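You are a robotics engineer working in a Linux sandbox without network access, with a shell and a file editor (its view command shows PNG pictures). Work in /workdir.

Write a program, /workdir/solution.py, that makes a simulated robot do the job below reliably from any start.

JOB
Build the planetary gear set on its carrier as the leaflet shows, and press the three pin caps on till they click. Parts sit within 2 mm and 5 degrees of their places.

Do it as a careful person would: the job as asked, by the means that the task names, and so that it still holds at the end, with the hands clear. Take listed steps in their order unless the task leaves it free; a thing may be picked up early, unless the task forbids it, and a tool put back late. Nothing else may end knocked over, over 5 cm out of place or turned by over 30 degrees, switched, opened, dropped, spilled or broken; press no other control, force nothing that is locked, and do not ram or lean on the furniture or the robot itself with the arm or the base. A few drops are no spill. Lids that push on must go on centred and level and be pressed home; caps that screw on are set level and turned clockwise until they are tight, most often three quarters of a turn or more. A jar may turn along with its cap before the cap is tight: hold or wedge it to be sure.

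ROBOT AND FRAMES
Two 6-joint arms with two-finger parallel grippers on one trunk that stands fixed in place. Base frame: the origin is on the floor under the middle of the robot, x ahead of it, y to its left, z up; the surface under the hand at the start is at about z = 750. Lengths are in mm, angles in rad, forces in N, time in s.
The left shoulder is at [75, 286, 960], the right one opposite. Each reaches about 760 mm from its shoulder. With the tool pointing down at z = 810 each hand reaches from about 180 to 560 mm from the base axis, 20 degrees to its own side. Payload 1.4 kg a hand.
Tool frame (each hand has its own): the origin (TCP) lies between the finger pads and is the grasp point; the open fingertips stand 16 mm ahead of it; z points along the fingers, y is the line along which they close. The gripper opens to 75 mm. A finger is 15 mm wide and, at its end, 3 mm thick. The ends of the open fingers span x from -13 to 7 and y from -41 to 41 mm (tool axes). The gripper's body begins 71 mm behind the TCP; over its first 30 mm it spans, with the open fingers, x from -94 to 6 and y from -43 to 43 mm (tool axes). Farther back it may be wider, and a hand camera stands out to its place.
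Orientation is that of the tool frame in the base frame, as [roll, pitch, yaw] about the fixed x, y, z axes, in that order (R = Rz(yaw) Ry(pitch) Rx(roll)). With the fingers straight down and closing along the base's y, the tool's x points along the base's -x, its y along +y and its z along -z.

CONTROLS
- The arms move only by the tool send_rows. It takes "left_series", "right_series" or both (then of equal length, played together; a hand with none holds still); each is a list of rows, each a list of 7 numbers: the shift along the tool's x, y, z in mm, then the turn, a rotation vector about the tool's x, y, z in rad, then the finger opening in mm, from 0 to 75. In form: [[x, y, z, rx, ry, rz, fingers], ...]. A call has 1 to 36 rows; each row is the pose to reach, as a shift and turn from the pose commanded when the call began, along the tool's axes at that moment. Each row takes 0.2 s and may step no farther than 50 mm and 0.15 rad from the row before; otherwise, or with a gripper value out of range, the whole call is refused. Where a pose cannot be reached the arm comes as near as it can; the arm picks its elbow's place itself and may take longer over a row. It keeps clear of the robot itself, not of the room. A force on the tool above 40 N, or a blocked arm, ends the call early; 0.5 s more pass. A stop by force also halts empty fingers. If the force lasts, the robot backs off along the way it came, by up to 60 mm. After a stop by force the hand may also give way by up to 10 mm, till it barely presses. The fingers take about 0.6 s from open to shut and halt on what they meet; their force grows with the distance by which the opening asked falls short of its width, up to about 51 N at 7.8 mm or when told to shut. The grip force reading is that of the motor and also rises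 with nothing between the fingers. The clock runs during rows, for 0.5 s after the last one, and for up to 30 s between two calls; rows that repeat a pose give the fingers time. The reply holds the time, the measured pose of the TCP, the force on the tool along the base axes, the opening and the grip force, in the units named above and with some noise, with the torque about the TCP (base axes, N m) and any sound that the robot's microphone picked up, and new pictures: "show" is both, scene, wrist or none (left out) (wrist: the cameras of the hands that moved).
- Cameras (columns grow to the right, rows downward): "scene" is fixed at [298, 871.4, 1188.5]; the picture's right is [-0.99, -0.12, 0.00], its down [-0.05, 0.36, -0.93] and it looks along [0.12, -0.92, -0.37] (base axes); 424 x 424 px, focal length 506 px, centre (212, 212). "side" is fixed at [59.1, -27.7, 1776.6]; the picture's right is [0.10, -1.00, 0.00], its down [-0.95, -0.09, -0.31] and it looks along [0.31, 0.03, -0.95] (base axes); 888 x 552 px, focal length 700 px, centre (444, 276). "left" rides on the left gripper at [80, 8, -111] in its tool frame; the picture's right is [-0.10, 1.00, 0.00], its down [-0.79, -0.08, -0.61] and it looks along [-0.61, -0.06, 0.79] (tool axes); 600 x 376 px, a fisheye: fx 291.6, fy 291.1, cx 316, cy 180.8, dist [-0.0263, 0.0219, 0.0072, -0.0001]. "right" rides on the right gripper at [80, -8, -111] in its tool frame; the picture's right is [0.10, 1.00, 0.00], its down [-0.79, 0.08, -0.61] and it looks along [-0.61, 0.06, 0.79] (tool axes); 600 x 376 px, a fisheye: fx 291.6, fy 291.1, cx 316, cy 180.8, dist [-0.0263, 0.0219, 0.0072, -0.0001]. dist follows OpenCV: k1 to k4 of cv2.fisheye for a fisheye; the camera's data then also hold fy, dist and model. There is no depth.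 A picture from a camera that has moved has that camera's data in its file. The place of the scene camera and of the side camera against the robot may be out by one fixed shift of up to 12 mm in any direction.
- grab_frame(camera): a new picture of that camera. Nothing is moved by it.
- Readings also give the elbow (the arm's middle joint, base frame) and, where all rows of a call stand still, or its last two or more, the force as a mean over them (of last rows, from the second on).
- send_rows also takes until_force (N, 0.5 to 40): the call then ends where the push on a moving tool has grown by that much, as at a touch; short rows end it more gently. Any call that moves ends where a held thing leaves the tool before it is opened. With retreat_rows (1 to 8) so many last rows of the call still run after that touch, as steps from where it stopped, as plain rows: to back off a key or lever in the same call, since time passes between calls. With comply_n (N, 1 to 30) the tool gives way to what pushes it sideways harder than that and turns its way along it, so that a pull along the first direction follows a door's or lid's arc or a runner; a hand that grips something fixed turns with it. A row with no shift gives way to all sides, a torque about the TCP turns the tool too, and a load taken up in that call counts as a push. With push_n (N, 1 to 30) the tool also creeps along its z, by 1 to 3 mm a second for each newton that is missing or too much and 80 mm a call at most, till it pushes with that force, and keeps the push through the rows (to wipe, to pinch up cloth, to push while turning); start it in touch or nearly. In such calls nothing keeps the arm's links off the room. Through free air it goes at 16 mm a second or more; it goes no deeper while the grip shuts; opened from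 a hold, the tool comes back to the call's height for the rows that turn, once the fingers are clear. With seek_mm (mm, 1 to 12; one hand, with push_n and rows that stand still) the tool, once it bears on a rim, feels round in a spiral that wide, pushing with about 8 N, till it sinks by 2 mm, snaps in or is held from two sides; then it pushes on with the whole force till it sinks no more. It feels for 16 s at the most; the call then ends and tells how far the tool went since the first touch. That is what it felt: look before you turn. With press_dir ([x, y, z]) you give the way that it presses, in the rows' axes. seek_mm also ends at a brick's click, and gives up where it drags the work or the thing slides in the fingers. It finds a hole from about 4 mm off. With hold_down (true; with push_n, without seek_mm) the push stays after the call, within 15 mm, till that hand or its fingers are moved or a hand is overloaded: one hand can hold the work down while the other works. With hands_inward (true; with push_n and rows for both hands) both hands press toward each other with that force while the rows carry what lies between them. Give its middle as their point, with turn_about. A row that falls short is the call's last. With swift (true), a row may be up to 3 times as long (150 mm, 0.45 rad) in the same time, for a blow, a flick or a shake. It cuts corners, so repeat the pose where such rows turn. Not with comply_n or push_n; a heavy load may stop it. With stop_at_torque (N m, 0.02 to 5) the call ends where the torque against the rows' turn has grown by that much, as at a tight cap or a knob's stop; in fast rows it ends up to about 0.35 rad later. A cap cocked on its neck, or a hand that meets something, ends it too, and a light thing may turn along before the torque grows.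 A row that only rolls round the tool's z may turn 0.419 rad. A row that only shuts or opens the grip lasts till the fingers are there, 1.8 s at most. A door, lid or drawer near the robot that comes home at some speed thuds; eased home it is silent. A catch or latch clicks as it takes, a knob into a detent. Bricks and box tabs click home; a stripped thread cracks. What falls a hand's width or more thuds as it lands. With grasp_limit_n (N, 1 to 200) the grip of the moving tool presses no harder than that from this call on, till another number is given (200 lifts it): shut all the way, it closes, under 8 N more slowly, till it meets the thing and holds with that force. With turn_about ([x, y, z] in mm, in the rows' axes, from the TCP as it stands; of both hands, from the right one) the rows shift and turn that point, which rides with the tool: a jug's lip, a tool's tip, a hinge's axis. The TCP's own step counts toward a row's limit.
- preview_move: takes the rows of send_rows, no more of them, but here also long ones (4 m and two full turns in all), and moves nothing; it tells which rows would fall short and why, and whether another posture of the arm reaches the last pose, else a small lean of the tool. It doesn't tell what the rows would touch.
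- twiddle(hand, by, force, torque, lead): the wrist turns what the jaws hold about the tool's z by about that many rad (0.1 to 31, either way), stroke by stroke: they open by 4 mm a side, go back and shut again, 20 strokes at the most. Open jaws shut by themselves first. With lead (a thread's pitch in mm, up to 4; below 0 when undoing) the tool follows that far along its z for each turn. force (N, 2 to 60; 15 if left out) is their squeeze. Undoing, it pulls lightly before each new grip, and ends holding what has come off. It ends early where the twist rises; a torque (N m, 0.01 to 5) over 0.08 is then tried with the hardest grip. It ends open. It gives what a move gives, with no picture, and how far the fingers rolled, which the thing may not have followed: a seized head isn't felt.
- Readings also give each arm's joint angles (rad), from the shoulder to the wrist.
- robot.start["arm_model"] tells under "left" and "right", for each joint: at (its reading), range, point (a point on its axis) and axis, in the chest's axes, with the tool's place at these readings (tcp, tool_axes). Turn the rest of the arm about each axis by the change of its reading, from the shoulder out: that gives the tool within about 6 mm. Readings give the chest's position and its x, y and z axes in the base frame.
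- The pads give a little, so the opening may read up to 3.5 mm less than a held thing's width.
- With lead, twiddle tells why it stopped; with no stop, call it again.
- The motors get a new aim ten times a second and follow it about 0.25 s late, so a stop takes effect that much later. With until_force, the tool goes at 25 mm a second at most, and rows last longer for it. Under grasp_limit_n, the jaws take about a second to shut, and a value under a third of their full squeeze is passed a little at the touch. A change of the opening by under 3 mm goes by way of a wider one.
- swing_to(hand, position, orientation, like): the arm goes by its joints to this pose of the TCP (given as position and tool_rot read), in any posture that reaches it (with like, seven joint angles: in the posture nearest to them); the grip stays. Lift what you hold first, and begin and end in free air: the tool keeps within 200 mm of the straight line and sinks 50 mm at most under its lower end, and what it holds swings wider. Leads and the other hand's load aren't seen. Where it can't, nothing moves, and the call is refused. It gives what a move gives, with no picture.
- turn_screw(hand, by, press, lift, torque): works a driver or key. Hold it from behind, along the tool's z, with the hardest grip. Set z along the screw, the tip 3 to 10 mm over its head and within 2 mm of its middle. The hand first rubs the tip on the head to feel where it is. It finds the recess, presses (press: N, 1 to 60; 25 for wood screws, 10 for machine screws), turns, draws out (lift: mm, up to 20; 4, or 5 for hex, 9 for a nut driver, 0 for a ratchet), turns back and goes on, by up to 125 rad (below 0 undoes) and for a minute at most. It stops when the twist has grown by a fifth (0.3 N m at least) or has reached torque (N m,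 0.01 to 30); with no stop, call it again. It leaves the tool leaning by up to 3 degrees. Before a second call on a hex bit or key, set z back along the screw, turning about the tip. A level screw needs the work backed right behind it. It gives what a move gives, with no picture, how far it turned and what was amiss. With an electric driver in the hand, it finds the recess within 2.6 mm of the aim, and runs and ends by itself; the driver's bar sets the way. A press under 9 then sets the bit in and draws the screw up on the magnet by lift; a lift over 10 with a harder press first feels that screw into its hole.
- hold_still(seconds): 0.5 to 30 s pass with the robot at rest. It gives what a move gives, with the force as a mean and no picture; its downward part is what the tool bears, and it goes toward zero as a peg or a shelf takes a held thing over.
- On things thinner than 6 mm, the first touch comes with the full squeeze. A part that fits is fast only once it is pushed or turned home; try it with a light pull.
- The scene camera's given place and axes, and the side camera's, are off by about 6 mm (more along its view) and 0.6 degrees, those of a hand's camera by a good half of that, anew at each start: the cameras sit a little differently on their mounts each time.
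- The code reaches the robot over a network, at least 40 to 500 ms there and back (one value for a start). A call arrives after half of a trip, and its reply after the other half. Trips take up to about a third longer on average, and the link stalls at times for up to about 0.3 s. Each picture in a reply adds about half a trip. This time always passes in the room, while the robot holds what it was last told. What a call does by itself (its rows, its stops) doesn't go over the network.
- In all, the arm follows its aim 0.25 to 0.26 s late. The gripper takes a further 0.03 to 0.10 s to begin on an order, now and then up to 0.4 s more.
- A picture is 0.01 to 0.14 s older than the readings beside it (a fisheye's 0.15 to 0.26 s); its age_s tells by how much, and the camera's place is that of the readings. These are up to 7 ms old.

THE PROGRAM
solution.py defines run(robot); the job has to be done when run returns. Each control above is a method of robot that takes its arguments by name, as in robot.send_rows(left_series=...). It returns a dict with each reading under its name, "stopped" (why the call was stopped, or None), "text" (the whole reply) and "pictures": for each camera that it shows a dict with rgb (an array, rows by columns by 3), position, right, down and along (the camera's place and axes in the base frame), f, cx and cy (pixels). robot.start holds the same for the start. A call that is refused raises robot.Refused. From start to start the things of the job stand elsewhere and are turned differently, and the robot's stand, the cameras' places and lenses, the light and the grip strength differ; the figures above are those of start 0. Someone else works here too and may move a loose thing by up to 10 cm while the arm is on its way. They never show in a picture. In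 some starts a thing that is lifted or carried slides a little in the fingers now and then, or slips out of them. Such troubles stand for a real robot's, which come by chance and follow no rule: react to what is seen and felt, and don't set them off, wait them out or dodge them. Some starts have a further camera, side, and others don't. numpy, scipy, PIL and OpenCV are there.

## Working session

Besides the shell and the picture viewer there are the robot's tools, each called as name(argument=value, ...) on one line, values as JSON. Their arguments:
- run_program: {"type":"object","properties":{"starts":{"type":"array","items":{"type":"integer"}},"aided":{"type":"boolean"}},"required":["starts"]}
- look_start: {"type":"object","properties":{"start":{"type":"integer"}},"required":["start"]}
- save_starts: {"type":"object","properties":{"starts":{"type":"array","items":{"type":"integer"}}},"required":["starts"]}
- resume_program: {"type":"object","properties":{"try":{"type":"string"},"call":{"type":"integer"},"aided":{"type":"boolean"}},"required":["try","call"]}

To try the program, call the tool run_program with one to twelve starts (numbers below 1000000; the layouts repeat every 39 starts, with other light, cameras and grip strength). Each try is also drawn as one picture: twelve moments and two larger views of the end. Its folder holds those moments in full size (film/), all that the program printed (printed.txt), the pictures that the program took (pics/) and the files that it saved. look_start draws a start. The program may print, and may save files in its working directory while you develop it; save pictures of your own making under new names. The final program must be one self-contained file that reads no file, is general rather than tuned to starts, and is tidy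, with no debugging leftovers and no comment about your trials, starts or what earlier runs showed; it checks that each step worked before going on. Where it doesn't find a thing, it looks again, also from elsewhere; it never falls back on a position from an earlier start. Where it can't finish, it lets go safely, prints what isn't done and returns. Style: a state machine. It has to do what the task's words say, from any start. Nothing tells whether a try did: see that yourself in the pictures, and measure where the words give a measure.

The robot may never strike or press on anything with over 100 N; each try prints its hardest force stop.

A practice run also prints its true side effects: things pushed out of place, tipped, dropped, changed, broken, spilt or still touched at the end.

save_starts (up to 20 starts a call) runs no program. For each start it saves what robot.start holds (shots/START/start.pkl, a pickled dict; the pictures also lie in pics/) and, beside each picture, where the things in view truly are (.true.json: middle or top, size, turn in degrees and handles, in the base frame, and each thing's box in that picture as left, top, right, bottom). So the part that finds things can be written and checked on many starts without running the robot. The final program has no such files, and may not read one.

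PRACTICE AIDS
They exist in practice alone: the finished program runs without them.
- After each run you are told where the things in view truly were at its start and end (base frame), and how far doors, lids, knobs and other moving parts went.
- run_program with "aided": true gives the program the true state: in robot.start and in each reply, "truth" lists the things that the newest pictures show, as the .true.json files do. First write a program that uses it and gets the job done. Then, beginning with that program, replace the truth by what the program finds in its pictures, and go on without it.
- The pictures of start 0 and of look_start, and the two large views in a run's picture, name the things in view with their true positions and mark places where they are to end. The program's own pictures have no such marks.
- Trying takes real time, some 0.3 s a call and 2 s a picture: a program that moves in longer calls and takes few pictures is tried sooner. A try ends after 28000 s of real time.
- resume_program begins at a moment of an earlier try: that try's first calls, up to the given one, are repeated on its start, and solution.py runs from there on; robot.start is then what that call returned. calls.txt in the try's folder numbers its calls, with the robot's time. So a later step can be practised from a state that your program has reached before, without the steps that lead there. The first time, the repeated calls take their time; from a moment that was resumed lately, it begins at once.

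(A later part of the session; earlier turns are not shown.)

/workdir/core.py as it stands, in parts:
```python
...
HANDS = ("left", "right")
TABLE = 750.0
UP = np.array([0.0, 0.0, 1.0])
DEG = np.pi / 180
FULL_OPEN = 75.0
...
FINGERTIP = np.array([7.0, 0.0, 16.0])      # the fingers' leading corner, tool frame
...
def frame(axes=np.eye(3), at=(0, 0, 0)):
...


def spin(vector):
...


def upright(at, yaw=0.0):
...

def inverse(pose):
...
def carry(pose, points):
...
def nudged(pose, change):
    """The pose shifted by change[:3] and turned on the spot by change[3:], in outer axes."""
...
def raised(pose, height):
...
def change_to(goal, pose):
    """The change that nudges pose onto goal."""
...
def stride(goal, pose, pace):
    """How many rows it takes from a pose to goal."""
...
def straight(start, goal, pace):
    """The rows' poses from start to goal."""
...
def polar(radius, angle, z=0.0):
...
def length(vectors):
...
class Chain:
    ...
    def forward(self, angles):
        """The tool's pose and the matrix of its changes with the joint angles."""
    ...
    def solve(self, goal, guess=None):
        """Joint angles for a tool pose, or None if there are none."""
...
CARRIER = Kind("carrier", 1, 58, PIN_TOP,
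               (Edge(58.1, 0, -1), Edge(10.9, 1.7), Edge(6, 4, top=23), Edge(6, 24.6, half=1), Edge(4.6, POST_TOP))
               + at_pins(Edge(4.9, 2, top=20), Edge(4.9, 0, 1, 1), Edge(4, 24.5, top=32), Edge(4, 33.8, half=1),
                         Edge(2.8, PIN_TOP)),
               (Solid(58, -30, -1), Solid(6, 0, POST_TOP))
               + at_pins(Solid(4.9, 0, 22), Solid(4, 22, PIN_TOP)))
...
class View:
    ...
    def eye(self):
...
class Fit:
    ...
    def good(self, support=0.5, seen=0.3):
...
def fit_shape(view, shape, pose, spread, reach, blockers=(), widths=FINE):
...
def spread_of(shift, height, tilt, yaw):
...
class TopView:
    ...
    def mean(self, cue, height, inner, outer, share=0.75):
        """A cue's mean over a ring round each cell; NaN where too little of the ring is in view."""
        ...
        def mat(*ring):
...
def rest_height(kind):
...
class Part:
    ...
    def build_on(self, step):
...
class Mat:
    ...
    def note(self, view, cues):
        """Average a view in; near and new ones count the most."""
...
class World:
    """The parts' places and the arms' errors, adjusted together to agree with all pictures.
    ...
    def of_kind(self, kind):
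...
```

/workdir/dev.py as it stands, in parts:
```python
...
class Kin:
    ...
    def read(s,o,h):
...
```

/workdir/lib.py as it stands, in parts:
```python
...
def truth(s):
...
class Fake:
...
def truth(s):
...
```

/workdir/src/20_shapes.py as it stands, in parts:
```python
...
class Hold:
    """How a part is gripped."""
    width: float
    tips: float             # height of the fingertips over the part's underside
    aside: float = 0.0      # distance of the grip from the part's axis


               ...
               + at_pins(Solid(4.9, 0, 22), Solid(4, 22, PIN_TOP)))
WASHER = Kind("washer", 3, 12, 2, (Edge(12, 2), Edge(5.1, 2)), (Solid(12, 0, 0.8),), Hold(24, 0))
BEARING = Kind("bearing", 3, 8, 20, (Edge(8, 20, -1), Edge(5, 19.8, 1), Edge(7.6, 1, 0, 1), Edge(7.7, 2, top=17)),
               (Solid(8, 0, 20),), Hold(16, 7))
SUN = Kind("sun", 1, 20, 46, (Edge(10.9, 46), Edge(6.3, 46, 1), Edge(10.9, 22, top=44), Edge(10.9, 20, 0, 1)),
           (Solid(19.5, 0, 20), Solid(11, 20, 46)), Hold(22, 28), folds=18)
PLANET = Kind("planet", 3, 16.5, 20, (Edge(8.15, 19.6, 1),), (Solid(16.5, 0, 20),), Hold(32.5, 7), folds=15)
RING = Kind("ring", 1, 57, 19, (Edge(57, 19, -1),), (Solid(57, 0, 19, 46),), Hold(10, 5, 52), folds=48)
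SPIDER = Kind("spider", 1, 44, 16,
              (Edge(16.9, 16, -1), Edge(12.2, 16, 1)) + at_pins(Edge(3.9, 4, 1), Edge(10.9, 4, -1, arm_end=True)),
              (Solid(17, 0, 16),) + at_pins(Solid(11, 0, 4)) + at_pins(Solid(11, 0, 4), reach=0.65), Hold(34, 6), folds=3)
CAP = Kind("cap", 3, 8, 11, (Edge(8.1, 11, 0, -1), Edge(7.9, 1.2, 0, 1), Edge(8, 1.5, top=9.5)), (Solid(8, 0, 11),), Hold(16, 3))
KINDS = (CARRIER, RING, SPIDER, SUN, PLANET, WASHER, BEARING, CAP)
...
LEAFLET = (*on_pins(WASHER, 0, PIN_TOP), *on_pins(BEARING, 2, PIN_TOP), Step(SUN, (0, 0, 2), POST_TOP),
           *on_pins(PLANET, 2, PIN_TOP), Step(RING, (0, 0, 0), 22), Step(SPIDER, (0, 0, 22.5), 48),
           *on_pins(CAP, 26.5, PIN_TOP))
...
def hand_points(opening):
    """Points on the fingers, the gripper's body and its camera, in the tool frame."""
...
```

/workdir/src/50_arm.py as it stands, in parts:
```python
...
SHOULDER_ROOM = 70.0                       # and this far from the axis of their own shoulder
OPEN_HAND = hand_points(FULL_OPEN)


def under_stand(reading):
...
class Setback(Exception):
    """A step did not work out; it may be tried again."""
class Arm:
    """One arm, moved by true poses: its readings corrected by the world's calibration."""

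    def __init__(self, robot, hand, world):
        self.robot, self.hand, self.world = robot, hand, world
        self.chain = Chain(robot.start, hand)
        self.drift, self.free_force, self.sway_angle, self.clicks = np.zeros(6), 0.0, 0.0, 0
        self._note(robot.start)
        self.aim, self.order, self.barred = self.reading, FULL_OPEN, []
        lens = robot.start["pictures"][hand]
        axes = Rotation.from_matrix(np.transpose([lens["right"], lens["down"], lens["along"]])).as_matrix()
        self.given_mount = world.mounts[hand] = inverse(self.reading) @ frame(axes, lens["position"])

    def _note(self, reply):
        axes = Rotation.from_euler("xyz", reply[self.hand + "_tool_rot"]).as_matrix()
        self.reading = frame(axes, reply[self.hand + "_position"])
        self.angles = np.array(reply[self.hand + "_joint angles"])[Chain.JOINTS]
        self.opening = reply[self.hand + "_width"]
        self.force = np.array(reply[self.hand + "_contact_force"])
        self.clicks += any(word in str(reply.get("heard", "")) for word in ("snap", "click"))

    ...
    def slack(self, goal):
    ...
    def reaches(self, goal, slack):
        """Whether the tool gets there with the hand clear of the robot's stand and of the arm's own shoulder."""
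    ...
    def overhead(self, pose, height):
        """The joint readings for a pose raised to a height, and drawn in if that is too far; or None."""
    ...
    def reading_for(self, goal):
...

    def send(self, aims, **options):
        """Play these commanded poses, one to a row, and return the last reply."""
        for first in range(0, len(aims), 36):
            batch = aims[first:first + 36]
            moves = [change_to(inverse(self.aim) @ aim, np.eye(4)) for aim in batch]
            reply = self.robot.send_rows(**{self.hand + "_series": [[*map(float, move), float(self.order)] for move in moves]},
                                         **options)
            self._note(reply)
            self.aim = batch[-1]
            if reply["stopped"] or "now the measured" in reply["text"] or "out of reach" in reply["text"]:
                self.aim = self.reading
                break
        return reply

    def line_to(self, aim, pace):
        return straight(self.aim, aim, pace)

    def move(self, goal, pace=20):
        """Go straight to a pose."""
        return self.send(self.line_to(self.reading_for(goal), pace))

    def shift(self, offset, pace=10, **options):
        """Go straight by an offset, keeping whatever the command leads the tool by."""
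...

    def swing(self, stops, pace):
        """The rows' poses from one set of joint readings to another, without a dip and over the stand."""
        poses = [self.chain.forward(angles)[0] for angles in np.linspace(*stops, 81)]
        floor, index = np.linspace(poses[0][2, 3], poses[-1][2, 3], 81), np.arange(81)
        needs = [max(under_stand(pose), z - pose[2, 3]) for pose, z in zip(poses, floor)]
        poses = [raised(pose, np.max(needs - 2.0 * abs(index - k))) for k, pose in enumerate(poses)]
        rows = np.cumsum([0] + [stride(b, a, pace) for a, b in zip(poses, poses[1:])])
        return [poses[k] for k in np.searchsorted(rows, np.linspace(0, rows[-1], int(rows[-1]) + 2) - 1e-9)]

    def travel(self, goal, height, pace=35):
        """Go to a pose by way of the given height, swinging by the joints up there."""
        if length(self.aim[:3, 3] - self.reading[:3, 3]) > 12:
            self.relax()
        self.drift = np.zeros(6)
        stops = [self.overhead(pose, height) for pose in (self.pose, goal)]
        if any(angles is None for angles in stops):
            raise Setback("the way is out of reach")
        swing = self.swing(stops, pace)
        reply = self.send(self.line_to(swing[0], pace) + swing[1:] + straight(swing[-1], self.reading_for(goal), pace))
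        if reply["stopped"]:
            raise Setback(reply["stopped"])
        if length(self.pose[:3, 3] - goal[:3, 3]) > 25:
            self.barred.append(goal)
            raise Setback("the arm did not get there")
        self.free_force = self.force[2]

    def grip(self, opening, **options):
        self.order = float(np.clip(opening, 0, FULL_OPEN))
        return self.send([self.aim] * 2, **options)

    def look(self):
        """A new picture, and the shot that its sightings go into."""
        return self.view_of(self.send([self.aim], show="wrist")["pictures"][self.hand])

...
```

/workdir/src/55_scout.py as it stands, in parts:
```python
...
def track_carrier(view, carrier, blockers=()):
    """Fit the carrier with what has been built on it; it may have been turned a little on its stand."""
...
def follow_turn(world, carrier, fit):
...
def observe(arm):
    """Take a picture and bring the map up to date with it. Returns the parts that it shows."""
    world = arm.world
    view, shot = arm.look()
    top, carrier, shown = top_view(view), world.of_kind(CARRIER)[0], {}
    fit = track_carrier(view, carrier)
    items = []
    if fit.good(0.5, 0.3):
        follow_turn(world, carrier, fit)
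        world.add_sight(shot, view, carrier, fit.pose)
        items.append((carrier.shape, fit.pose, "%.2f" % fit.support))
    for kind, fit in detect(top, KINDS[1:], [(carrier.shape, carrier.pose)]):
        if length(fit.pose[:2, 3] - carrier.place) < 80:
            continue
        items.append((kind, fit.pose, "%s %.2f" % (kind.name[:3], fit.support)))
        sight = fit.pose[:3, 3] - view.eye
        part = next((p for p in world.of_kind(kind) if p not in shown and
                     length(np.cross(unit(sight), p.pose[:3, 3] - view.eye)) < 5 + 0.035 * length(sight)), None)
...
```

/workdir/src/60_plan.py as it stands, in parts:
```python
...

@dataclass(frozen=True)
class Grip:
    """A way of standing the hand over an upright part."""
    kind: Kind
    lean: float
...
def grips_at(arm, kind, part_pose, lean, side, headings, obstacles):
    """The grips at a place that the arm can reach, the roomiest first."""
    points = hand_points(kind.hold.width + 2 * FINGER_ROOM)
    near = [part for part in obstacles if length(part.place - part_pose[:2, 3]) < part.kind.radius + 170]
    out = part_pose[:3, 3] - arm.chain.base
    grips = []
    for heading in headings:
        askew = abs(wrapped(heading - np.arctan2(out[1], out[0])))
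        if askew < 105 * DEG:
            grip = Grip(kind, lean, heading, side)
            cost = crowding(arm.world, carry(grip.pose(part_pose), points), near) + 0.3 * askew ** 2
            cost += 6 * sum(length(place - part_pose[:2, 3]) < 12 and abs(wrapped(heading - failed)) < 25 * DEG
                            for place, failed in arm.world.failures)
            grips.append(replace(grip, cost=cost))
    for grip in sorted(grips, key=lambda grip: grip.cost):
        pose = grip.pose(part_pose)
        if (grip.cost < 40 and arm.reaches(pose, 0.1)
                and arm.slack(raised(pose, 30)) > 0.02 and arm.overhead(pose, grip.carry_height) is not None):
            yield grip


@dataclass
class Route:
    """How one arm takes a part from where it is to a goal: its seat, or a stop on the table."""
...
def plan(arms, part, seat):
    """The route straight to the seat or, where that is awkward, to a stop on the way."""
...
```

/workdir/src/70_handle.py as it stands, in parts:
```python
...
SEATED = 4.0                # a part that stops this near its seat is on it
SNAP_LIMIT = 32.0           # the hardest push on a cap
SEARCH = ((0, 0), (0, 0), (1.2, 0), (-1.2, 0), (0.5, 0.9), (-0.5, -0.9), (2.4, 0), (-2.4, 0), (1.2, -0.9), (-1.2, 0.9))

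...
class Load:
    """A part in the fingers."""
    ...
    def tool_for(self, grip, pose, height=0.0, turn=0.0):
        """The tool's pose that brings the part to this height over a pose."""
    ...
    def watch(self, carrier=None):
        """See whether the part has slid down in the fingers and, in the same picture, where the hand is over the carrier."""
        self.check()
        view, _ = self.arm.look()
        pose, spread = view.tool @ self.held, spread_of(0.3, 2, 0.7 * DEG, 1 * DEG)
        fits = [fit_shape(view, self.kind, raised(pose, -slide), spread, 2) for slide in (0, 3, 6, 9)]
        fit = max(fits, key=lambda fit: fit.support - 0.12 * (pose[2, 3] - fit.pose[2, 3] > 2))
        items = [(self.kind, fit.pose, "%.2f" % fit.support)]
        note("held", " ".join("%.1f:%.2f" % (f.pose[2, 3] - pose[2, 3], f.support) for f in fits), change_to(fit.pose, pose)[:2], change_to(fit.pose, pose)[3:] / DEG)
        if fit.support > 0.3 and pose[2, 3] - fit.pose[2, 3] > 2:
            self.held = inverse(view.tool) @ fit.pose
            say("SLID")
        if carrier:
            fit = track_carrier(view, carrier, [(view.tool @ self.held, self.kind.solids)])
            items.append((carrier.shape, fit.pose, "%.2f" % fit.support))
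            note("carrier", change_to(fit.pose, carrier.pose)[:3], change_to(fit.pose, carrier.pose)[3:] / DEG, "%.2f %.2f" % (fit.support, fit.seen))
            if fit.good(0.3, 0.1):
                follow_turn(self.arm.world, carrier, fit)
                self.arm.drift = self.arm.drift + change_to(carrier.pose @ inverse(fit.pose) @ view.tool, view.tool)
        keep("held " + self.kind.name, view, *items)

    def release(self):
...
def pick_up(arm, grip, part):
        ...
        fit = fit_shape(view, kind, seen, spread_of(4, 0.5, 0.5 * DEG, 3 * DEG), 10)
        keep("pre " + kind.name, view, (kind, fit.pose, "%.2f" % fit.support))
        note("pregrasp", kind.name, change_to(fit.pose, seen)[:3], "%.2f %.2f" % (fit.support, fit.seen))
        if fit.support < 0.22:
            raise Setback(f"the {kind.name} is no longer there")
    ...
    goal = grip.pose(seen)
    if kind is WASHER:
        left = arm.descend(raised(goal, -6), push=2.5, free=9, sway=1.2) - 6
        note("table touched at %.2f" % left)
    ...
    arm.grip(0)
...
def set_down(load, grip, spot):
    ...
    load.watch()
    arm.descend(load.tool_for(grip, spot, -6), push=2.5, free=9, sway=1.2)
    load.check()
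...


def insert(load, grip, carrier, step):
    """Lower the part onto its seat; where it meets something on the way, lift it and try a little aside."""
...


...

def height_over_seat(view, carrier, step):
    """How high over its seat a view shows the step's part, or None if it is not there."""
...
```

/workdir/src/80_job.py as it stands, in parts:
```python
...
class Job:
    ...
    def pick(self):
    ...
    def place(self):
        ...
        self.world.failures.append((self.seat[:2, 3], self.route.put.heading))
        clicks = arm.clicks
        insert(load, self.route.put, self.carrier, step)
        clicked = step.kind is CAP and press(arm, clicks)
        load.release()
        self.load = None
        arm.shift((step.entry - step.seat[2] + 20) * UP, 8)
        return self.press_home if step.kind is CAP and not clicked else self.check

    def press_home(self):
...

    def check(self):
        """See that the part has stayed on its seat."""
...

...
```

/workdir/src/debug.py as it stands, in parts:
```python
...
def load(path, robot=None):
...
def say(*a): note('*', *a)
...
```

```bash
cd /workdir && grep -E "STEP|SETBACK|SEARCH" runs/017_start88/notes.txt | head -24 | cut -c1-150;  grep -E "STEP|SETBACK|SEARCH" runs/017_start90/notes.txt | sed -n '9,22p' | cut -c1-150; python3 - <<'E'
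from lib import *
print([ (s,t[1]) for s in (88,90) for t in truth(s) if t[0] is CARRIER])
c=np.array([t[1][:2] for s in range(39) for t in truth(s) if t[0] is CARRIER]);print(len(c),c.min(0),c.max(0))
E
cat evalmap.py | head -60
```

```text
75 * STEP 0 washer [480.15   2.71 749.77] left lean 20 pick 320 put 350 cost 4.7 
86 SETBACK the arm did not get there
86 * SEARCH washer [488.69 126.33 750.  ]
96 * STEP 0 washer [512.13 -68.2  750.46] right lean 20 pick 30 put 40 cost 0.6 via [320. -48.]
119 * STEP 0 washer [318.46 -49.15 750.55] left lean 0 pick 310 put 20 cost 3.1 
157 * STEP 1 washer [479.21   2.48 750.37] left lean 20 pick 320 put 340 cost 4.7 
192 * STEP 2 washer [376.96 -12.49 760.91] left lean 0 pick 290 put 310 cost 0.1 via [320. -48.]
215 * STEP 2 washer [317.14 -48.16 750.07] left lean 0 pick 310 put 320 cost 3.0 
245 * STEP 3 bearing [ 285.59 -186.16  750.  ] left lean 20 pick 290 put 350 cost 1.8 
275 * STEP 4 bearing [460.61 -48.69 750.  ] left lean 20 pick 320 put 340 cost 1.8 
306 * STEP 5 bearing [504.05 305.64 750.  ] left lean 0 pick 0 put 330 cost 0.0 
337 * STEP 6 sun [588.62 169.42 750.  ] left lean 30 pick 350 put 340 cost 4.0 
350 SETBACK the arm did not get there
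350 * SEARCH sun [448.84 170.03 750.  ]
357 * STEP 6 sun [572.73 172.19 750.  ] left lean 20 pick 350 put 10 cost 1.9 
388 * STEP 7 planet [251.56 -32.6  750.  ] left lean 0 pick 300 put 10 cost 0.1 
420 * STEP 8 planet [ 253.72 -128.83  750.  ] left lean 10 pick 290 put 330 cost 0.5 
433 SETBACK the arm did not get there
433 * SEARCH planet [387.14  38.48 750.  ]
440 * STEP 8 planet [527.23  70.07 750.  ] left lean 20 pick 330 put 330 cost 7.8 
499 SETBACK the planet does not go in
510 * STEP 8 planet [492.57  30.09 750.  ] left lean 20 pick 330 put 330 cost 13.8 
574 SETBACK the planet does not go in
584 * STEP 8 planet [488.86  28.52 750.  ] left lean 50 pick 0 put 0 cost 14.3 
362 * STEP 7 planet [ 502.41 -111.99  750.  ] right lean 30 pick 20 put 30 cost 4.0 
373 SETBACK the planet has slipped out
373 * SEARCH planet [ 499.53 -111.7   750.  ]
381 * STEP 7 planet [299.79 -53.14 750.  ] left lean 20 pick 300 put 20 cost 2.0 
417 * STEP 8 planet [ 276.92 -140.59  750.  ] left lean 10 pick 300 put 330 cost 0.4 
455 * STEP 9 planet [ 498.97 -113.    750.  ] right lean 0 pick 80 put 290 cost 1.3 
499 * STEP 10 ring [538.4 174.8 750. ] left lean 10 pick 350 put 300 cost 0.6 
531 * STEP 11 spider [357.59  97.62 750.  ] right lean 20 pick 30 put 31 cost 2.3 
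612 SETBACK the spider does not go in
614 SETBACK the arm did not get there
614 * SEARCH spider [345.4   97.91 750.  ]
623 * STEP 11 spider [343.38  94.4  750.  ] right lean 20 pick 70 put 57 cost 2.6 
653 * STEP 12 cap [ 624.96 -173.4   750.  ] right lean 30 pick 10 put 30 cost 5.6 
686 * STEP 13 cap [ 603.08 -252.62  750.  ] right lean 20 pick 0 put 330 cost 3.7 
[(90, array([495.,  15., 786.]))]
28 [345. -35.] [495. 165.]
import sys;sys.path.insert(0,'/workdir')
from show import *
def map_vs_truth(parts,s,verbose=True):
    T=[t for t in truth(s) if t[0] is not CARRIER];P=[p for p in parts if p.kind is not CARRIER]
    pairs=[(t,p) for t in T for p in P if p.kind is t[0] and length(p.place-t[1][:2])<20 and p.belief>1.5 and p.kind is not SPIDER]
    X=np.array([[*t[1][:2],1] for t,p in pairs]);Y=np.array([p.place for t,p in pairs]);w=np.ones(len(X))
    for _ in range(4): A=np.linalg.lstsq(X*w[:,None],Y*w[:,None],rcond=None)[0];r=length(X@A-Y);w=1/(1+(r/2)**2)
    return A,r
def labelled(s,A):
    out=[]
    for k,c,yaw,tilt in truth(s):
        if k is CARRIER: continue
        c=c.astype(float).copy();pose=upright([*(np.r_[c[:2],1]@A),TABLE]);
        if k is WASHER: pose[2,3]=c[2]-1
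        out.append((k,pose,tilt,yaw))
    return out
if __name__=='__main__':
  for d in sorted(glob.glob('runs/%s*'%sys.argv[1])):
    D=views(d);s=D['startno'];W=D['world'];A,r=map_vs_truth(W.standing(),s);L=labelled(s,A)
    pickle.dump(A,open(d+'/A.pkl','wb'))
    used=set();miss=[]
    for k,pose,tilt,yaw in L:
        c=[p for p in W.of_kind(k) if length(p.place-pose[:2,3])<(16 if k is SPIDER else 7)]
        if c: used.add(c[0]);
        if not c or c[0].belief<1.5: miss.append('%s(%d,%d,%d)%s'%(k.name,*pose[:3,3],'%.1f'%c[0].belief if c else ''))
    print(s,'res %.1f'%np.median(r),'scale',np.diag(A)[:2],'MISS',*miss,'FALSE',*['%s%.1f'%(p.kind.name[:3],p.belief) for p in W.standing() if p not in used and p.kind is not CARRIER and p.belief>0.5], open(d+'/notes.txt').read().count('SETBACK'))
```

```bash
cd /workdir && grep -h "seated?" runs/01[78]*/notes.txt | python3 -c "
import sys,collections
d=collections.defaultdict(list)
for l in sys.stdin:
    w=l.split();f=[tuple(map(float,x.split(':'))) for x in w[3:]]
    lo=max([s for h,s in f if abs(h)<2.6],default=0);hi=max([s for h,s in f if h>5],default=0)
    d[w[2]].append((lo,hi))
for k,v in d.items():
    print(k,len(v),'lo',' '.join('%.2f'%x for x in sorted(a for a,b in v)[:8]),'med %.2f'%sorted(a for a,b in v)[len(v)//2],'| lo-hi',' '.join('%.2f'%x for x in sorted(a-b for a,b in v)[:8]))
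"; grep -h "held " runs/018*/notes.txt | grep -v gripped | awk '{print $3,$4,$5,$6}' | python3 -c "
import sys
import numpy as np
r=[[tuple(map(float,x.split(':'))) for x in l.split()] for l in sys.stdin]
print(len(r)); print(np.round(sorted(x[0][1] for x in r)[:20],2)); print(np.round(sorted(x[0][1]-max(x[2][1] if x[2][0]<-3.5 else 0,x[3][1] if x[3][0]<-3.5 else 0) for x in r)[:20],2))"
```

```text
washer 42 lo 0.47 0.55 0.57 0.59 0.62 0.62 0.62 0.62 med 0.68 | lo-hi 0.28 0.35 0.36 0.36 0.36 0.37 0.37 0.37
bearing 38 lo 0.35 0.36 0.36 0.37 0.39 0.39 0.39 0.40 med 0.46 | lo-hi 0.02 0.02 0.07 0.07 0.08 0.09 0.09 0.11
sun 17 lo 0.46 0.47 0.47 0.54 0.58 0.60 0.60 0.62 med 0.62 | lo-hi 0.12 0.20 0.25 0.25 0.27 0.28 0.28 0.35
planet 36 lo 0.00 0.00 0.00 0.00 0.04 0.28 0.32 0.33 med 0.44 | lo-hi -0.52 -0.47 -0.32 -0.18 -0.16 -0.16 -0.14 -0.06
ring 8 lo 0.51 0.52 0.57 0.57 0.63 0.66 0.72 0.80 med 0.63 | lo-hi 0.36 0.40 0.45 0.48 0.56 0.61 0.67 0.75
spider 7 lo 0.44 0.45 0.52 0.54 0.56 0.56 0.57 med 0.54 | lo-hi 0.29 0.31 0.35 0.36 0.36 0.37 0.40
cap 19 lo 0.38 0.45 0.54 0.58 0.61 0.66 0.70 0.71 med 0.74 | lo-hi 0.08 0.21 0.25 0.26 0.28 0.32 0.37 0.39Traceback (most recent call last):
  File "<string>", line 4, in <module>
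    r=[[tuple(map(float,x.split(':'))) for x in l.split()] for l in sys.stdin]
        ~~~~~^^^^^^^^^^^^^^^^^^^^^^^^^
ValueError: could not convert string to float: "'wrist'}"
```

```bash
cd /workdir && python3 show.py 018_start138 n:46,51,71,100 1 full; grep "calib\|mount" runs/018_start138/notes.txt | cut -c1-120 | tail -14
```

```text
4
13 mount left [-3.22  2.05 -2.1 ] 0.7631578947368421
13 calib left 5 [(array([452.06,  16.42, 778.45]), 0.6194895591647331)]
16 mount right [-0.55 -1.45 -4.07] 0.6842105263157895
16 calib right 0 [(array([441.18,  23.51, 781.08]), 0.6507936507936508)]
18 mount right [-0.53 -1.41 -4.31] 0.7105263157894737
18 calib right 1 [(array([447.83,  13.04, 779.3 ]), 0.671201814058957)]
20 mount right [-0.47 -1.36 -4.96] 0.5263157894736842
20 calib right 2 [(array([445.87,  13.4 , 779.45]), 0.6178489702517163)]
22 mount right [-0.68 -1.3  -3.82] 0.5921052631578947
22 calib right 3 [(array([446.3 ,  12.  , 781.29]), 0.684931506849315)]
24 mount right [-0.38 -1.36 -4.71] 0.6973684210526315
24 calib right 4 [(array([449.28,  11.55, 779.28]), 0.7006960556844548)]
26 mount right [-0.45 -1.35 -4.44] 0.618421052631579
26 calib right 5 [(array([447.44,  12.19, 780.35]), 0.7049180327868853)]
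```

View /workdir/v/a.png

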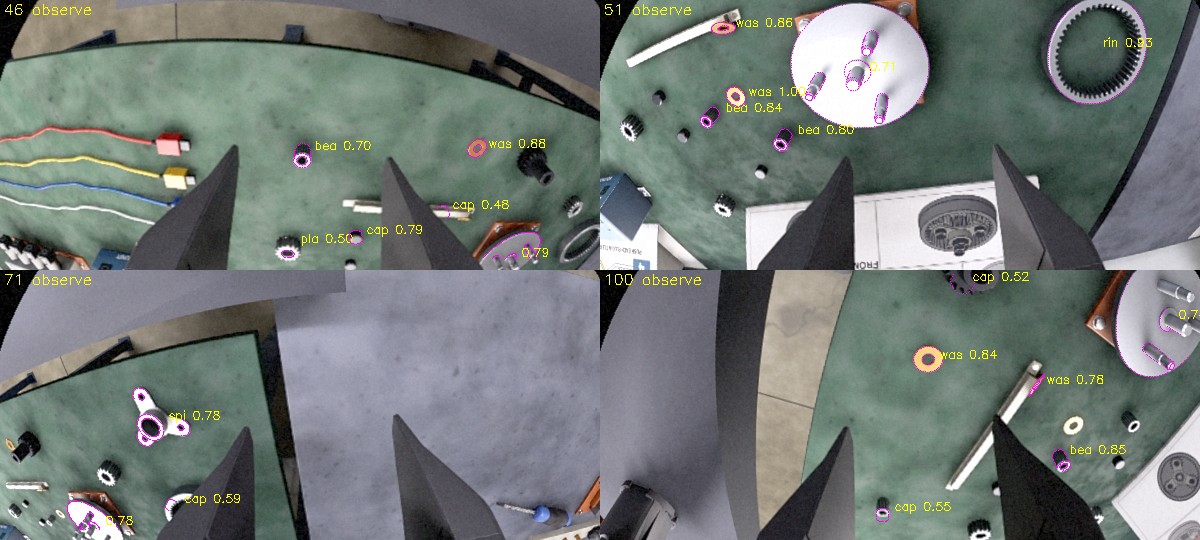

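```bash
cd /workdir && cp -r src src_018 && python3 - <<'E'
import re
def sub(path, a, b, count=1):
    s=open(path).read(); assert a in s, (path, a); open(path,'w').write(s.replace(a,b,count))
def between(path, a, b, new):
    s=open(path).read(); i=s.index(a); j=s.index(b,i) if b else len(s); open(path,'w').write(s[:i]+new+s[j:])
A='src/50_arm.py'
sub(A,'OPEN_HAND = hand_points(FULL_OPEN)\n','OPEN_HAND = hand_points(FULL_OPEN)\nSTIFFNESS = np.array([80, 80, 80, 10, 10, 10]) * 1000.0      # of the joints, N mm per rad\n')
sub(A,'''    """One arm, moved by true poses: its readings corrected by the world's calibration."""''',
'''    """One arm, moved by true poses: its readings corrected by the world's calibration.

    Its aim is the pose commanded, reckoned as the reading that this would lead to in free air.
    """''')
sub(A,"self.drift, self.free_force, self.sway_angle, self.clicks = np.zeros(6), 0.0, 0.0, 0","self.drift, self.sway_angle, self.clicks = np.zeros(6), 0.0, 0")
between(A,'    def send(self','    def line_to','''    def send(self, aims, **options):
        """Play these commanded poses and return the last reply."""
        aims = [pose for last, aim in zip([self.aim, *aims], aims) for pose in straight(last, aim, 45)]
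        for first in range(0, len(aims), 36):
            batch = aims[first:first + 36]
            rows = [[*map(float, change_to(inverse(self.aim) @ aim, np.eye(4))), self.order] for aim in batch]
            reply = self.robot.send_rows(**{self.hand + "_series": rows}, **options)
            self._note(reply)
            self.aim = batch[-1]
            if reply["stopped"] or ("out of reach" in reply["text"] and stride(self.aim, self.reading, 20) > 1):
                self.aim = self.reading
                raise Setback(reply["stopped"] or "the arm did not get there")
        return reply

''')
between(A,'    def move(self','    def swing','''    def shift(self, offset, pace):
        self.send(self.line_to(nudged(self.aim, np.r_[offset, 0, 0, 0]), pace))

    def relax(self):
        """Take the load off whatever the tool bears on."""
        self.send(self.line_to(self.reading, 12))

    def pushing(self, reading, force, point):
        """The aim at which a point of the tool, held up at this reading, pushes with a force."""
        pose, slopes = self.chain.forward(self.angles)
        torques = slopes.T @ np.r_[force, np.cross(pose[:3, :3] @ point, force)]
        return self.chain.forward(self.angles + torques / STIFFNESS)[0] @ inverse(pose) @ reading

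    def softness(self, point):
        """How far the aim has to sink for each newton of a push straight down."""
        return self.reading[2, 3] - self.pushing(self.reading, -UP, point)[2, 3]

    def swayed(self, aim, row, sway):
        """A row's aim, swaying through the middle in ever new directions to free the joints from their friction."""
        self.sway_angle += 17 * DEG
        return frame(aim[:3, :3], aim[:3, 3] + polar(sway * np.sin(row * np.pi / 3), self.sway_angle))

    def wiggle(self, aim, sway=2.0):
        change = change_to(aim, self.aim)
        self.send([self.swayed(nudged(self.aim, change * row / 12), row, sway) for row in range(1, 13)])

    def descend(self, goal, free=0.0, push=3.0, sway=2.0, point=FINGERTIP):
        """Wiggle down to goal, or until a point of the tool bears on something with push newtons.

        Down to the height free over goal nothing is in the way, and the aim learns from what
        the readings miss it by. Returns the height over goal at which it ends.
        """
        wanted = self.reading_for(goal)
        height = self.reading[2, 3] - wanted[2, 3]
        lag = 0.0 if height > free else max(0.0, self.reading[2, 3] - self.aim[2, 3])
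        while height > 0.8 and lag < (push - 0.3) * self.softness(point):
            step = np.clip(height - free if height > free + 2.5 else height, 2.5, 7.0)
            aim = raised(wanted, self.aim[2, 3] - wanted[2, 3] - step)
            if lag > 3:
                step = min(step, push * self.softness(point) - lag + 1)
                aim = self.pushing(raised(wanted, height), -UP * (lag + step) / self.softness(point), point)
            self.wiggle(aim, sway)
            steering, before, height = height > free + 0.5, height, self.reading[2, 3] - wanted[2, 3]
            lag = max(0.0, lag + step - (before - height))
            if steering and lag < 2:
                self.aim = nudged(self.aim, change_to(raised(self.reading, -lag), self.aim) * [0.7, 0.7, 1, 0.7, 0.7, 0.7])
            note("descend", change_to(self.reading, wanted)[:3], change_to(self.reading, wanted)[3:] / DEG, "lead", change_to(self.aim, self.reading)[:3], "lag %.1f" % lag, self.force)
        return height

    def rock(self, goal, point, tilt, twist):
        """Bear down on a part that is held up over goal, tilting it round and round. Returns its height afterwards."""
        wanted = self.reading_for(goal)
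        level = raised(wanted, self.reading[2, 3] - wanted[2, 3])
        pivot, start, aims = carry(level, point), self.sway_angle, []
        for row in range(1, 25):
            turn = polar(tilt * min(3, row, 24 - row) / 3, start + row * np.pi / 6, twist * np.sin(row * np.pi / 6))
            for share in (1, 0.6, 0.3, 0):
                aim = self.pushing(frame(spin(share * turn), pivot) @ frame(at=-pivot) @ level, -3 * UP, point)
                if self.chain.slack(self.chain.solve(aim, self.angles)) > 0.02:
                    break
            aims.append(self.swayed(aim, row, 5))
        self.send(aims)
        note("rock", change_to(self.reading, wanted)[:3], change_to(self.reading, wanted)[3:] / DEG, "lead", change_to(self.aim, self.reading)[:3], self.force)
        return self.reading[2, 3] - wanted[2, 3]

''')
between(A,'    def travel(self','    def look(','''    def travel(self, goal, height, pace=35):
        """Go to a pose by way of the given height, swinging by the joints up there."""
        if length(self.aim[:3, 3] - self.reading[:3, 3]) > 12:
            self.relax()
        stops = [self.angles if self.pose[2, 3] > height else self.overhead(self.pose, height)]
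        self.drift = np.zeros(6)
        stops.append(self.overhead(goal, height))
        if any(angles is None for angles in stops):
            raise Setback("the way is out of reach")
        swing = self.swing(stops, pace)
        self.barred.append(goal)
        self.send(self.line_to(swing[0], pace) + swing[1:] + straight(swing[-1], self.reading_for(goal), pace))
        self.barred.pop()

    def grip(self, opening):
        self.order = float(np.clip(opening, 0, FULL_OPEN))
        self.send([self.aim] * 2)

''')
S='src/55_scout.py'
sub(S,'''    fit = track_carrier(view, carrier)
    items = []
    if fit.good(0.5, 0.3):
        follow_turn(world, carrier, fit)
''','''    fit = fit_shape(view, carrier.shape, carrier.pose, spread_of(4, 3, 1 * DEG, 1.5 * DEG), 8)
    items = []
    if fit.good(0.5, 0.3):
''')
P='src/60_plan.py'
between(P,'        pose = grip.pose(part_pose)\n        if (grip.cost','\n\n@dataclass\nclass Route','''        pose = grip.pose(part_pose)
        above = [raised(pose, 38)]
        if part_pose[2, 3] > TABLE + 25:
            above = [raised(pose, 56), raised(replace(grip, lean=lean - 7 * DEG).pose(part_pose), 25)]
        if (grip.cost < 40 and arm.reaches(pose, 0.1) and all(arm.slack(high) > 0.03 for high in above)
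                and arm.overhead(pose, grip.carry_height) is not None):
            yield grip
''')
K='src/20_shapes.py'
sub(K,'''    aside: float = 0.0      # distance of the grip from the part's axis
''','''    tilt: float             # degrees by which it is rocked where it does not go in
    twist: float = 0.0      # and turned to and fro
    aside: float = 0.0      # distance of the grip from the part's axis
''')
for a,b in (('Hold(24, 0)','Hold(24, 0, 9)'),('Hold(16, 7)','Hold(16, 7, 5)'),('Hold(22, 28)','Hold(22, 28, 4)'),('Hold(32.5, 7)','Hold(32.5, 7, 3, 6)'),('Hold(10, 5, 52)','Hold(10, 5, 1.5, 4, 52)'),('Hold(34, 6)','Hold(34, 6, 3, 2)'),('Hold(16, 3)','Hold(16, 3, 4)')): sub(K,a,b)
H='src/70_handle.py'
between(H,'SEARCH = ','\n\n@dataclass','''ATTEMPTS = ((0, 0, 0), (0, 0, 1), (2, 0, -1), (-2, 0, 0.5), (0, 0, -0.5))      # ahead, aside, share of the twist
''')
sub(H,"(pose[2, 3] - fit.pose[2, 3] > 2))","(pose[2, 3] - fit.pose[2, 3] > 3.5))")
sub(H,"pose[2, 3] - fit.pose[2, 3] > 2:","pose[2, 3] - fit.pose[2, 3] > 3.5:")
sub(H,"raised(goal, -6), push=2.5, free=9, sway=1.2)","raised(goal, -6), free=10, push=2.5, sway=1.2)")
sub(H,"arm.descend(load.tool_for(grip, spot, -6), push=2.5, free=9, sway=1.2)","arm.descend(load.tool_for(grip, spot, -6), free=10, push=2, sway=1.2, point=load.held[:3, 3])")
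between(H,'def insert(','def height_over_seat','''def feel_for_pin(load, hover):
    """Push a part with a wide bore against the pin inside it from three sides. Returns how far off the pin is."""
    arm, point = load.arm, load.held[:3, 3]
    arm.descend(hover, free=9, point=point)
    wanted, places = arm.reading_for(hover), []
    for way in polar(1, np.arange(3) * 2 * np.pi / 3):
        arm.wiggle(arm.pushing(nudged(wanted, np.r_[4 * way, 0, 0, 0]), 1.2 * way, point))
        places.append(carry(arm.reading, point) - carry(wanted, point))
    note("felt", *places, np.mean(places, 0))
    return np.mean(places, 0) * [1, 1, 0]


def lower(load, goal, free):
    """Lower the part towards a goal, rocking it wherever it is held up. Returns the height at which it ends."""
    arm, point, hold, stalls = load.arm, load.held[:3, 3], load.kind.hold, 0
    height = arm.descend(goal, free, point=point)
    while height > SEATED + 3 and stalls < 2:
        say("  blocked at %.1f" % (height - 3), change_to(arm.pose, raised(goal, 3))[:2])
        before, height = height, arm.rock(goal, point, hold.tilt * DEG, hold.twist * DEG)
        if height < before - 2.5:
            height = arm.descend(goal, np.inf, point=point)
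        else:
            stalls += 1
    load.check()
    return height


def press(load):
    """Push a cap down until it clicks. Returns whether it did."""
    arm = load.arm
    level = arm.reading
    for force in np.arange(6, SNAP_LIMIT, 2.5):
        if not arm.clicked:
            arm.send(arm.line_to(arm.pushing(level, -force * UP, load.held[:3, 3]), 3))
            note("press", force, arm.pose[:3, 3], arm.force)
    return arm.clicked


def insert(load, grip, carrier, step):
    """Lower the part onto its seat; where it does not go in, lift it and try a little aside."""
    arm, kind, entry = load.arm, load.kind, step.entry - step.seat[2]
    arm.travel(load.tool_for(grip, carrier.pose @ upright(step.seat), entry + 19), grip.carry_height)
    arm.clicked = False
    for ahead, aside, turn in ATTEMPTS:
        load.watch(carrier)
        arm.descend(load.tool_for(grip, carrier.pose @ upright(step.seat), entry + 8))
        load.watch(carrier)
        seat, turn = carrier.pose @ upright(step.seat), turn * kind.hold.twist * DEG
        target, free = nudged(seat, np.r_[spin(grip.heading * UP) @ [ahead, aside, 0], 0, 0, 0]), entry + 4
        if kind is PLANET:
            target, free = nudged(seat, np.r_[feel_for_pin(load, load.tool_for(grip, seat, 25, turn)), 0, 0, 0]), 24
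        goal = load.tool_for(grip, target, -3, turn)
        height = lower(load, goal, free) - 3
        say("  lowered to %.1f" % height, change_to(arm.pose, load.tool_for(grip, seat, 0, turn))[:3], arm.force)
        if height < SEATED and (kind is not CAP or press(load)):
            return
        arm.relax()
        arm.wiggle(raised(arm.aim, entry + 19 - height))
    raise Setback(f"the {kind.name} does not go in")


''')
sub(A,"self.drift, self.sway_angle, self.clicks = np.zeros(6), 0.0, 0","self.drift, self.sway_angle, self.clicked = np.zeros(6), 0.0, False")
sub(A,"self.clicks += any","self.clicked |= any")
J='src/80_job.py'
between(J,'        clicks = arm.clicks\n','    def check(self)','''        insert(load, self.route.put, self.carrier, step)
        load.release()
        self.load = None
        arm.shift((step.entry - step.seat[2] + 20) * UP, 8)
        return self.check

''')
E
cat > plantest.py <<'E'
from lib import *
import collections
def test(s,seed):
    st=pickle.load(open(f'shots/{s}/start.pkl','rb'));W=World();rng=np.random.default_rng(seed)
    for h in HANDS: W.errors[h]=rng.normal(size=18)*W.ERROR_SPREAD*.8
    arms=[Arm(Fake(st),h,W) for h in HANDS];W.mat.bare=np.ones_like(W.mat.bare);car=None
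    T=truth(s)
    for k,c,yaw,tilt in T:
        p=Part(k,upright([*c[:2],rest_height(k)],(yaw+120)*DEG if k is CARRIER else yaw*DEG),4);W.parts.append(p)
        if k is CARRIER: car=p
    if car is None:
        car=Part(CARRIER,upright([*CARS.get(s,(495,65)),780],30*DEG),4);W.parts.append(car)
        for p in W.parts[:-1]:
            if length(p.place-car.place)<90: return 'unknown carrier'
    out=[]
    for step in LEAFLET:
        seat=car.pose@upright(step.seat)
        for n in range(3):
            c=[(p,r) for p in W.of_kind(step.kind)[:1] for r in [plan(arms,p,seat)]]
            if not c: out.append('none');break
            p,r=c[0]
            if not r: out.append('%s!NOPLAN(%d,%d)'%(step.kind.name[:2],*p.place));p.present=False;break
            p.present=False;k=p.kind;arm=r.arm
            ld=Load(arm,k,r.pick,inverse(r.pick.pose(p.pose))@p.pose)
            poses=[raised(r.pick.pose(p.pose),k.height-k.hold.tips+17),raised(r.pick.pose(p.pose),-6)]
            poses+=[ld.tool_for(r.put,r.goal,h,t*k.hold.twist*DEG) for h in ((step.entry-step.seat[2]+21,-3) if r.final else (18,-6)) for t in (-1,0,1)]
            bad=[i for i,q in enumerate(poses) if arm.slack(q)<0 or arm.overhead(q,r.pick.carry_height) is None]
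            out.append('%s%s%.0f%s%s'%(k.name[:2],arm.hand[0].upper(),r.pick.lean/DEG,'' if r.final else 'v','!%s'%bad if bad else ''))
            if r.final: break
            W.parts.append(Part(k,r.goal,5,handed=True))
        car.build_on(step)
    return ' '.join(out)
CARS={}
for s in range(int(sys.argv[1]),39,2): print(s,test(s,s),flush=True)
E
ls shots | wc -l; (timeout 560 python3 plantest.py 0 > v/p0.txt 2>&1 & sleep 3; timeout 560 python3 plantest.py 1 > v/p1.txt 2>&1; wait); sort -n v/p0.txt v/p1.txt
```

```text
39
  self.room, self.depth = (self.CELL * cv2.distanceTransform(mask, cv2.DIST_L2, 3) for mask in (known, 1 - known))
  self.room, self.depth = (self.CELL * cv2.distanceTransform(mask, cv2.DIST_L2, 3) for mask in (known, 1 - known))
/workdir/core.py:717: RuntimeWarning: overflow encountered in multiply
/workdir/core.py:717: RuntimeWarning: overflow encountered in multiply
0 waL0 waR0 waR0 beR20 beL0 beL0 suL0 plR20 plR0 plL0 riL0 spL0 caR20 caL10 caR10
1 waL0 waL0 waL0 beL20 beL0 beR40 suL30 plL30 plL20 plL0 riL0 spL0 caL10 caL10 caL10
2 waL0 waL0 waR0 beR20 beR20 beR0 suL0 plL0 plR0 plL10 riL0 spL0 caL0 caR10 caR10
3 waL0 waL10 waR30 beL0 beL10 beL30 suL10 plL10 plR40![2] plL20 riL10 spL0 caL20 caL40 caL20
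4 waL0 waR0 waL10 beL0 beR20 beL0 suL0 plR30 plR20![2] plR30 riL0 spL0 caL20 caL10 caR20
5 waL0 waL20 waL-10 beL30 beL0 beR30 suL0 plL30 plL20 plL20 riL0 spL10 caL0 caL10 caR30
6 waR20 waR0 waR0 beL0 beR20 beR0 suL10 plR20 plL0 plR10 riL0 spL0 caR30 caL10 caR10
7 waL0 waL0 waL20 beL0 beL10 beL10 suL0 plL0 plL10 plL30 riL0 spL0 caL10 caL10 caL0
8 waL30 waL30 waR30 beL20 beR30 beR30 suL0 plL20 plL30 plL10 riL10 spL0 caL30 caL20 caR30
9 waL0 waL20 waR30 beL50 beL20 beR30 suL10 plL30 plL10 plR30 riL0 spL0 caL20 caL30 caL20
10 unknown carrier
11 waR10 waR0 waR0 beL0 beR20 beR20 suL0 plL10 plR0 plR0 riL0 spL0 caL10 caL10 caR10
12 waL20 waR0 waR0 beR30 beR20 beR20 suL20 plR30 plL10 plR20 riL10 spL20 caR50 caR30 caR20
13 waR10 waR0 waR0 beR20 beR20 beR0 suR10 plR20 plR0 plL20 riL0 spL0 caR20 caR10 caR20
14 waL0 waL20 waR0 beL0 beR20 beL0 suL0 plR30 plL20 plR20 riL0 spL0 caL0 caL10 caR-10
15 unknown carrier
16 waR30 waL0 waR0 beL0 beR20 beR0 suL0 plL0 plL0 plR20 riL0 spL0 caR30 caL20 caL10
17 waR20 waR0 waR0 beR20 beR20 beR0 suL10 plR30 plL10 plR10 riL0 spL0 caL10 caR10 caR10
18 waL0 waL20 waL0 beL0 beL0 beL0 suL0 plL0 plL30 plR20 riL0 spL0 caL0 caL10 caL10
19 waL0 waR0 waL0 beR20 beR20 beR0 suL0 plR10 plR0 plR0 riL0 spL0 caR20 caR10 caL10
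20 waL0 waL20 waL20 beL20 beL0 beR30 suL10 plL0 plL40 plR30 riL0 spL0 caL0 caL20 caR30
21 waR20 waR0 waR0 beR20 beR20 beR0 suL0 plR20 plL0 plR20 riL0 spL0 caR20 caR10 caR10
22 unknown carrier
23 waL0 waR0 waR0 beR20 beR20 beR0 suL10 plR20 plR10 plR10 riL0 spL10 caR20 caR10 caR10
24 waL0 waL0 waL0 beL0 beL20 beL30 suL0 plL10 plL0 plL0 riL0 spL0 caL0 caL10 caL20
25 waL20 waL0 waR0 beL0 beL30 beR0 suL0 plR30 plR20![2] plR30 riL0 spL0 caR30 caL10 caL10
26 waL0 waL0 waR-20 beL30 beL0 beL20 suL0 plL20 plL0 plL20 riL0 spL0 caL0 caL10 caR50
27 waL20 waL10 waR0 beR30 beR20 beR30 suL20 plR30 plR20 plR20 riL10 spL20 caL40 caR40 caR20
28 waL0 waL30 waR30 beL30 beR30 beR30 suL0 plR40 plL30 plL20 riL10 spL0 caR40 caR40 caR30
29 waR0 waR0 waR0 beR20 beR20 beR0 suL0 plR-10 plR0 plR0 riL0 spL0 caR10 caR10 caR10
30 waL10 waL20 waR30 beL50 beL10 beL0 suL10 plR40 plR40![2] plL10 riL10 spL0 caL20 caL30 caR30
31 unknown carrier
32 waL30 waL10 waR30 beL50 beL50 beR30 suL0 plL20 plL10 plR30 riL10 spL0 caR40 caL10 caR30
33 unknown carrier
34 waL0 waL0 waR30 beR50 beL20 beR40 suL0 plL0 plL20 plL20 riL0 spL0 caL40 caL40 caL10
35 waR30 waR20 waR0 beR30 beL50 beR0 suL20 plR30 plR20 plR0 riL10 spL20 caR40 caL20 caR20
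36 waL0 waR30 waL20 beL0 beL10 beL10 suL10 plR40 plL40 plR30 riL10 spL0 caL20 caL10 caR30
37 waL0 waL10 waL0 beL10 beR20 beR10 suL0 plL-10 plL0 plR20 riL0 spL0 caL0 caL30 caL10
38 waL50 waR30 waR30 beL0 beR30 beL20 suL0 plL10 plL30 plR30 riL10 spL0 caL30 caR40 caL20
```

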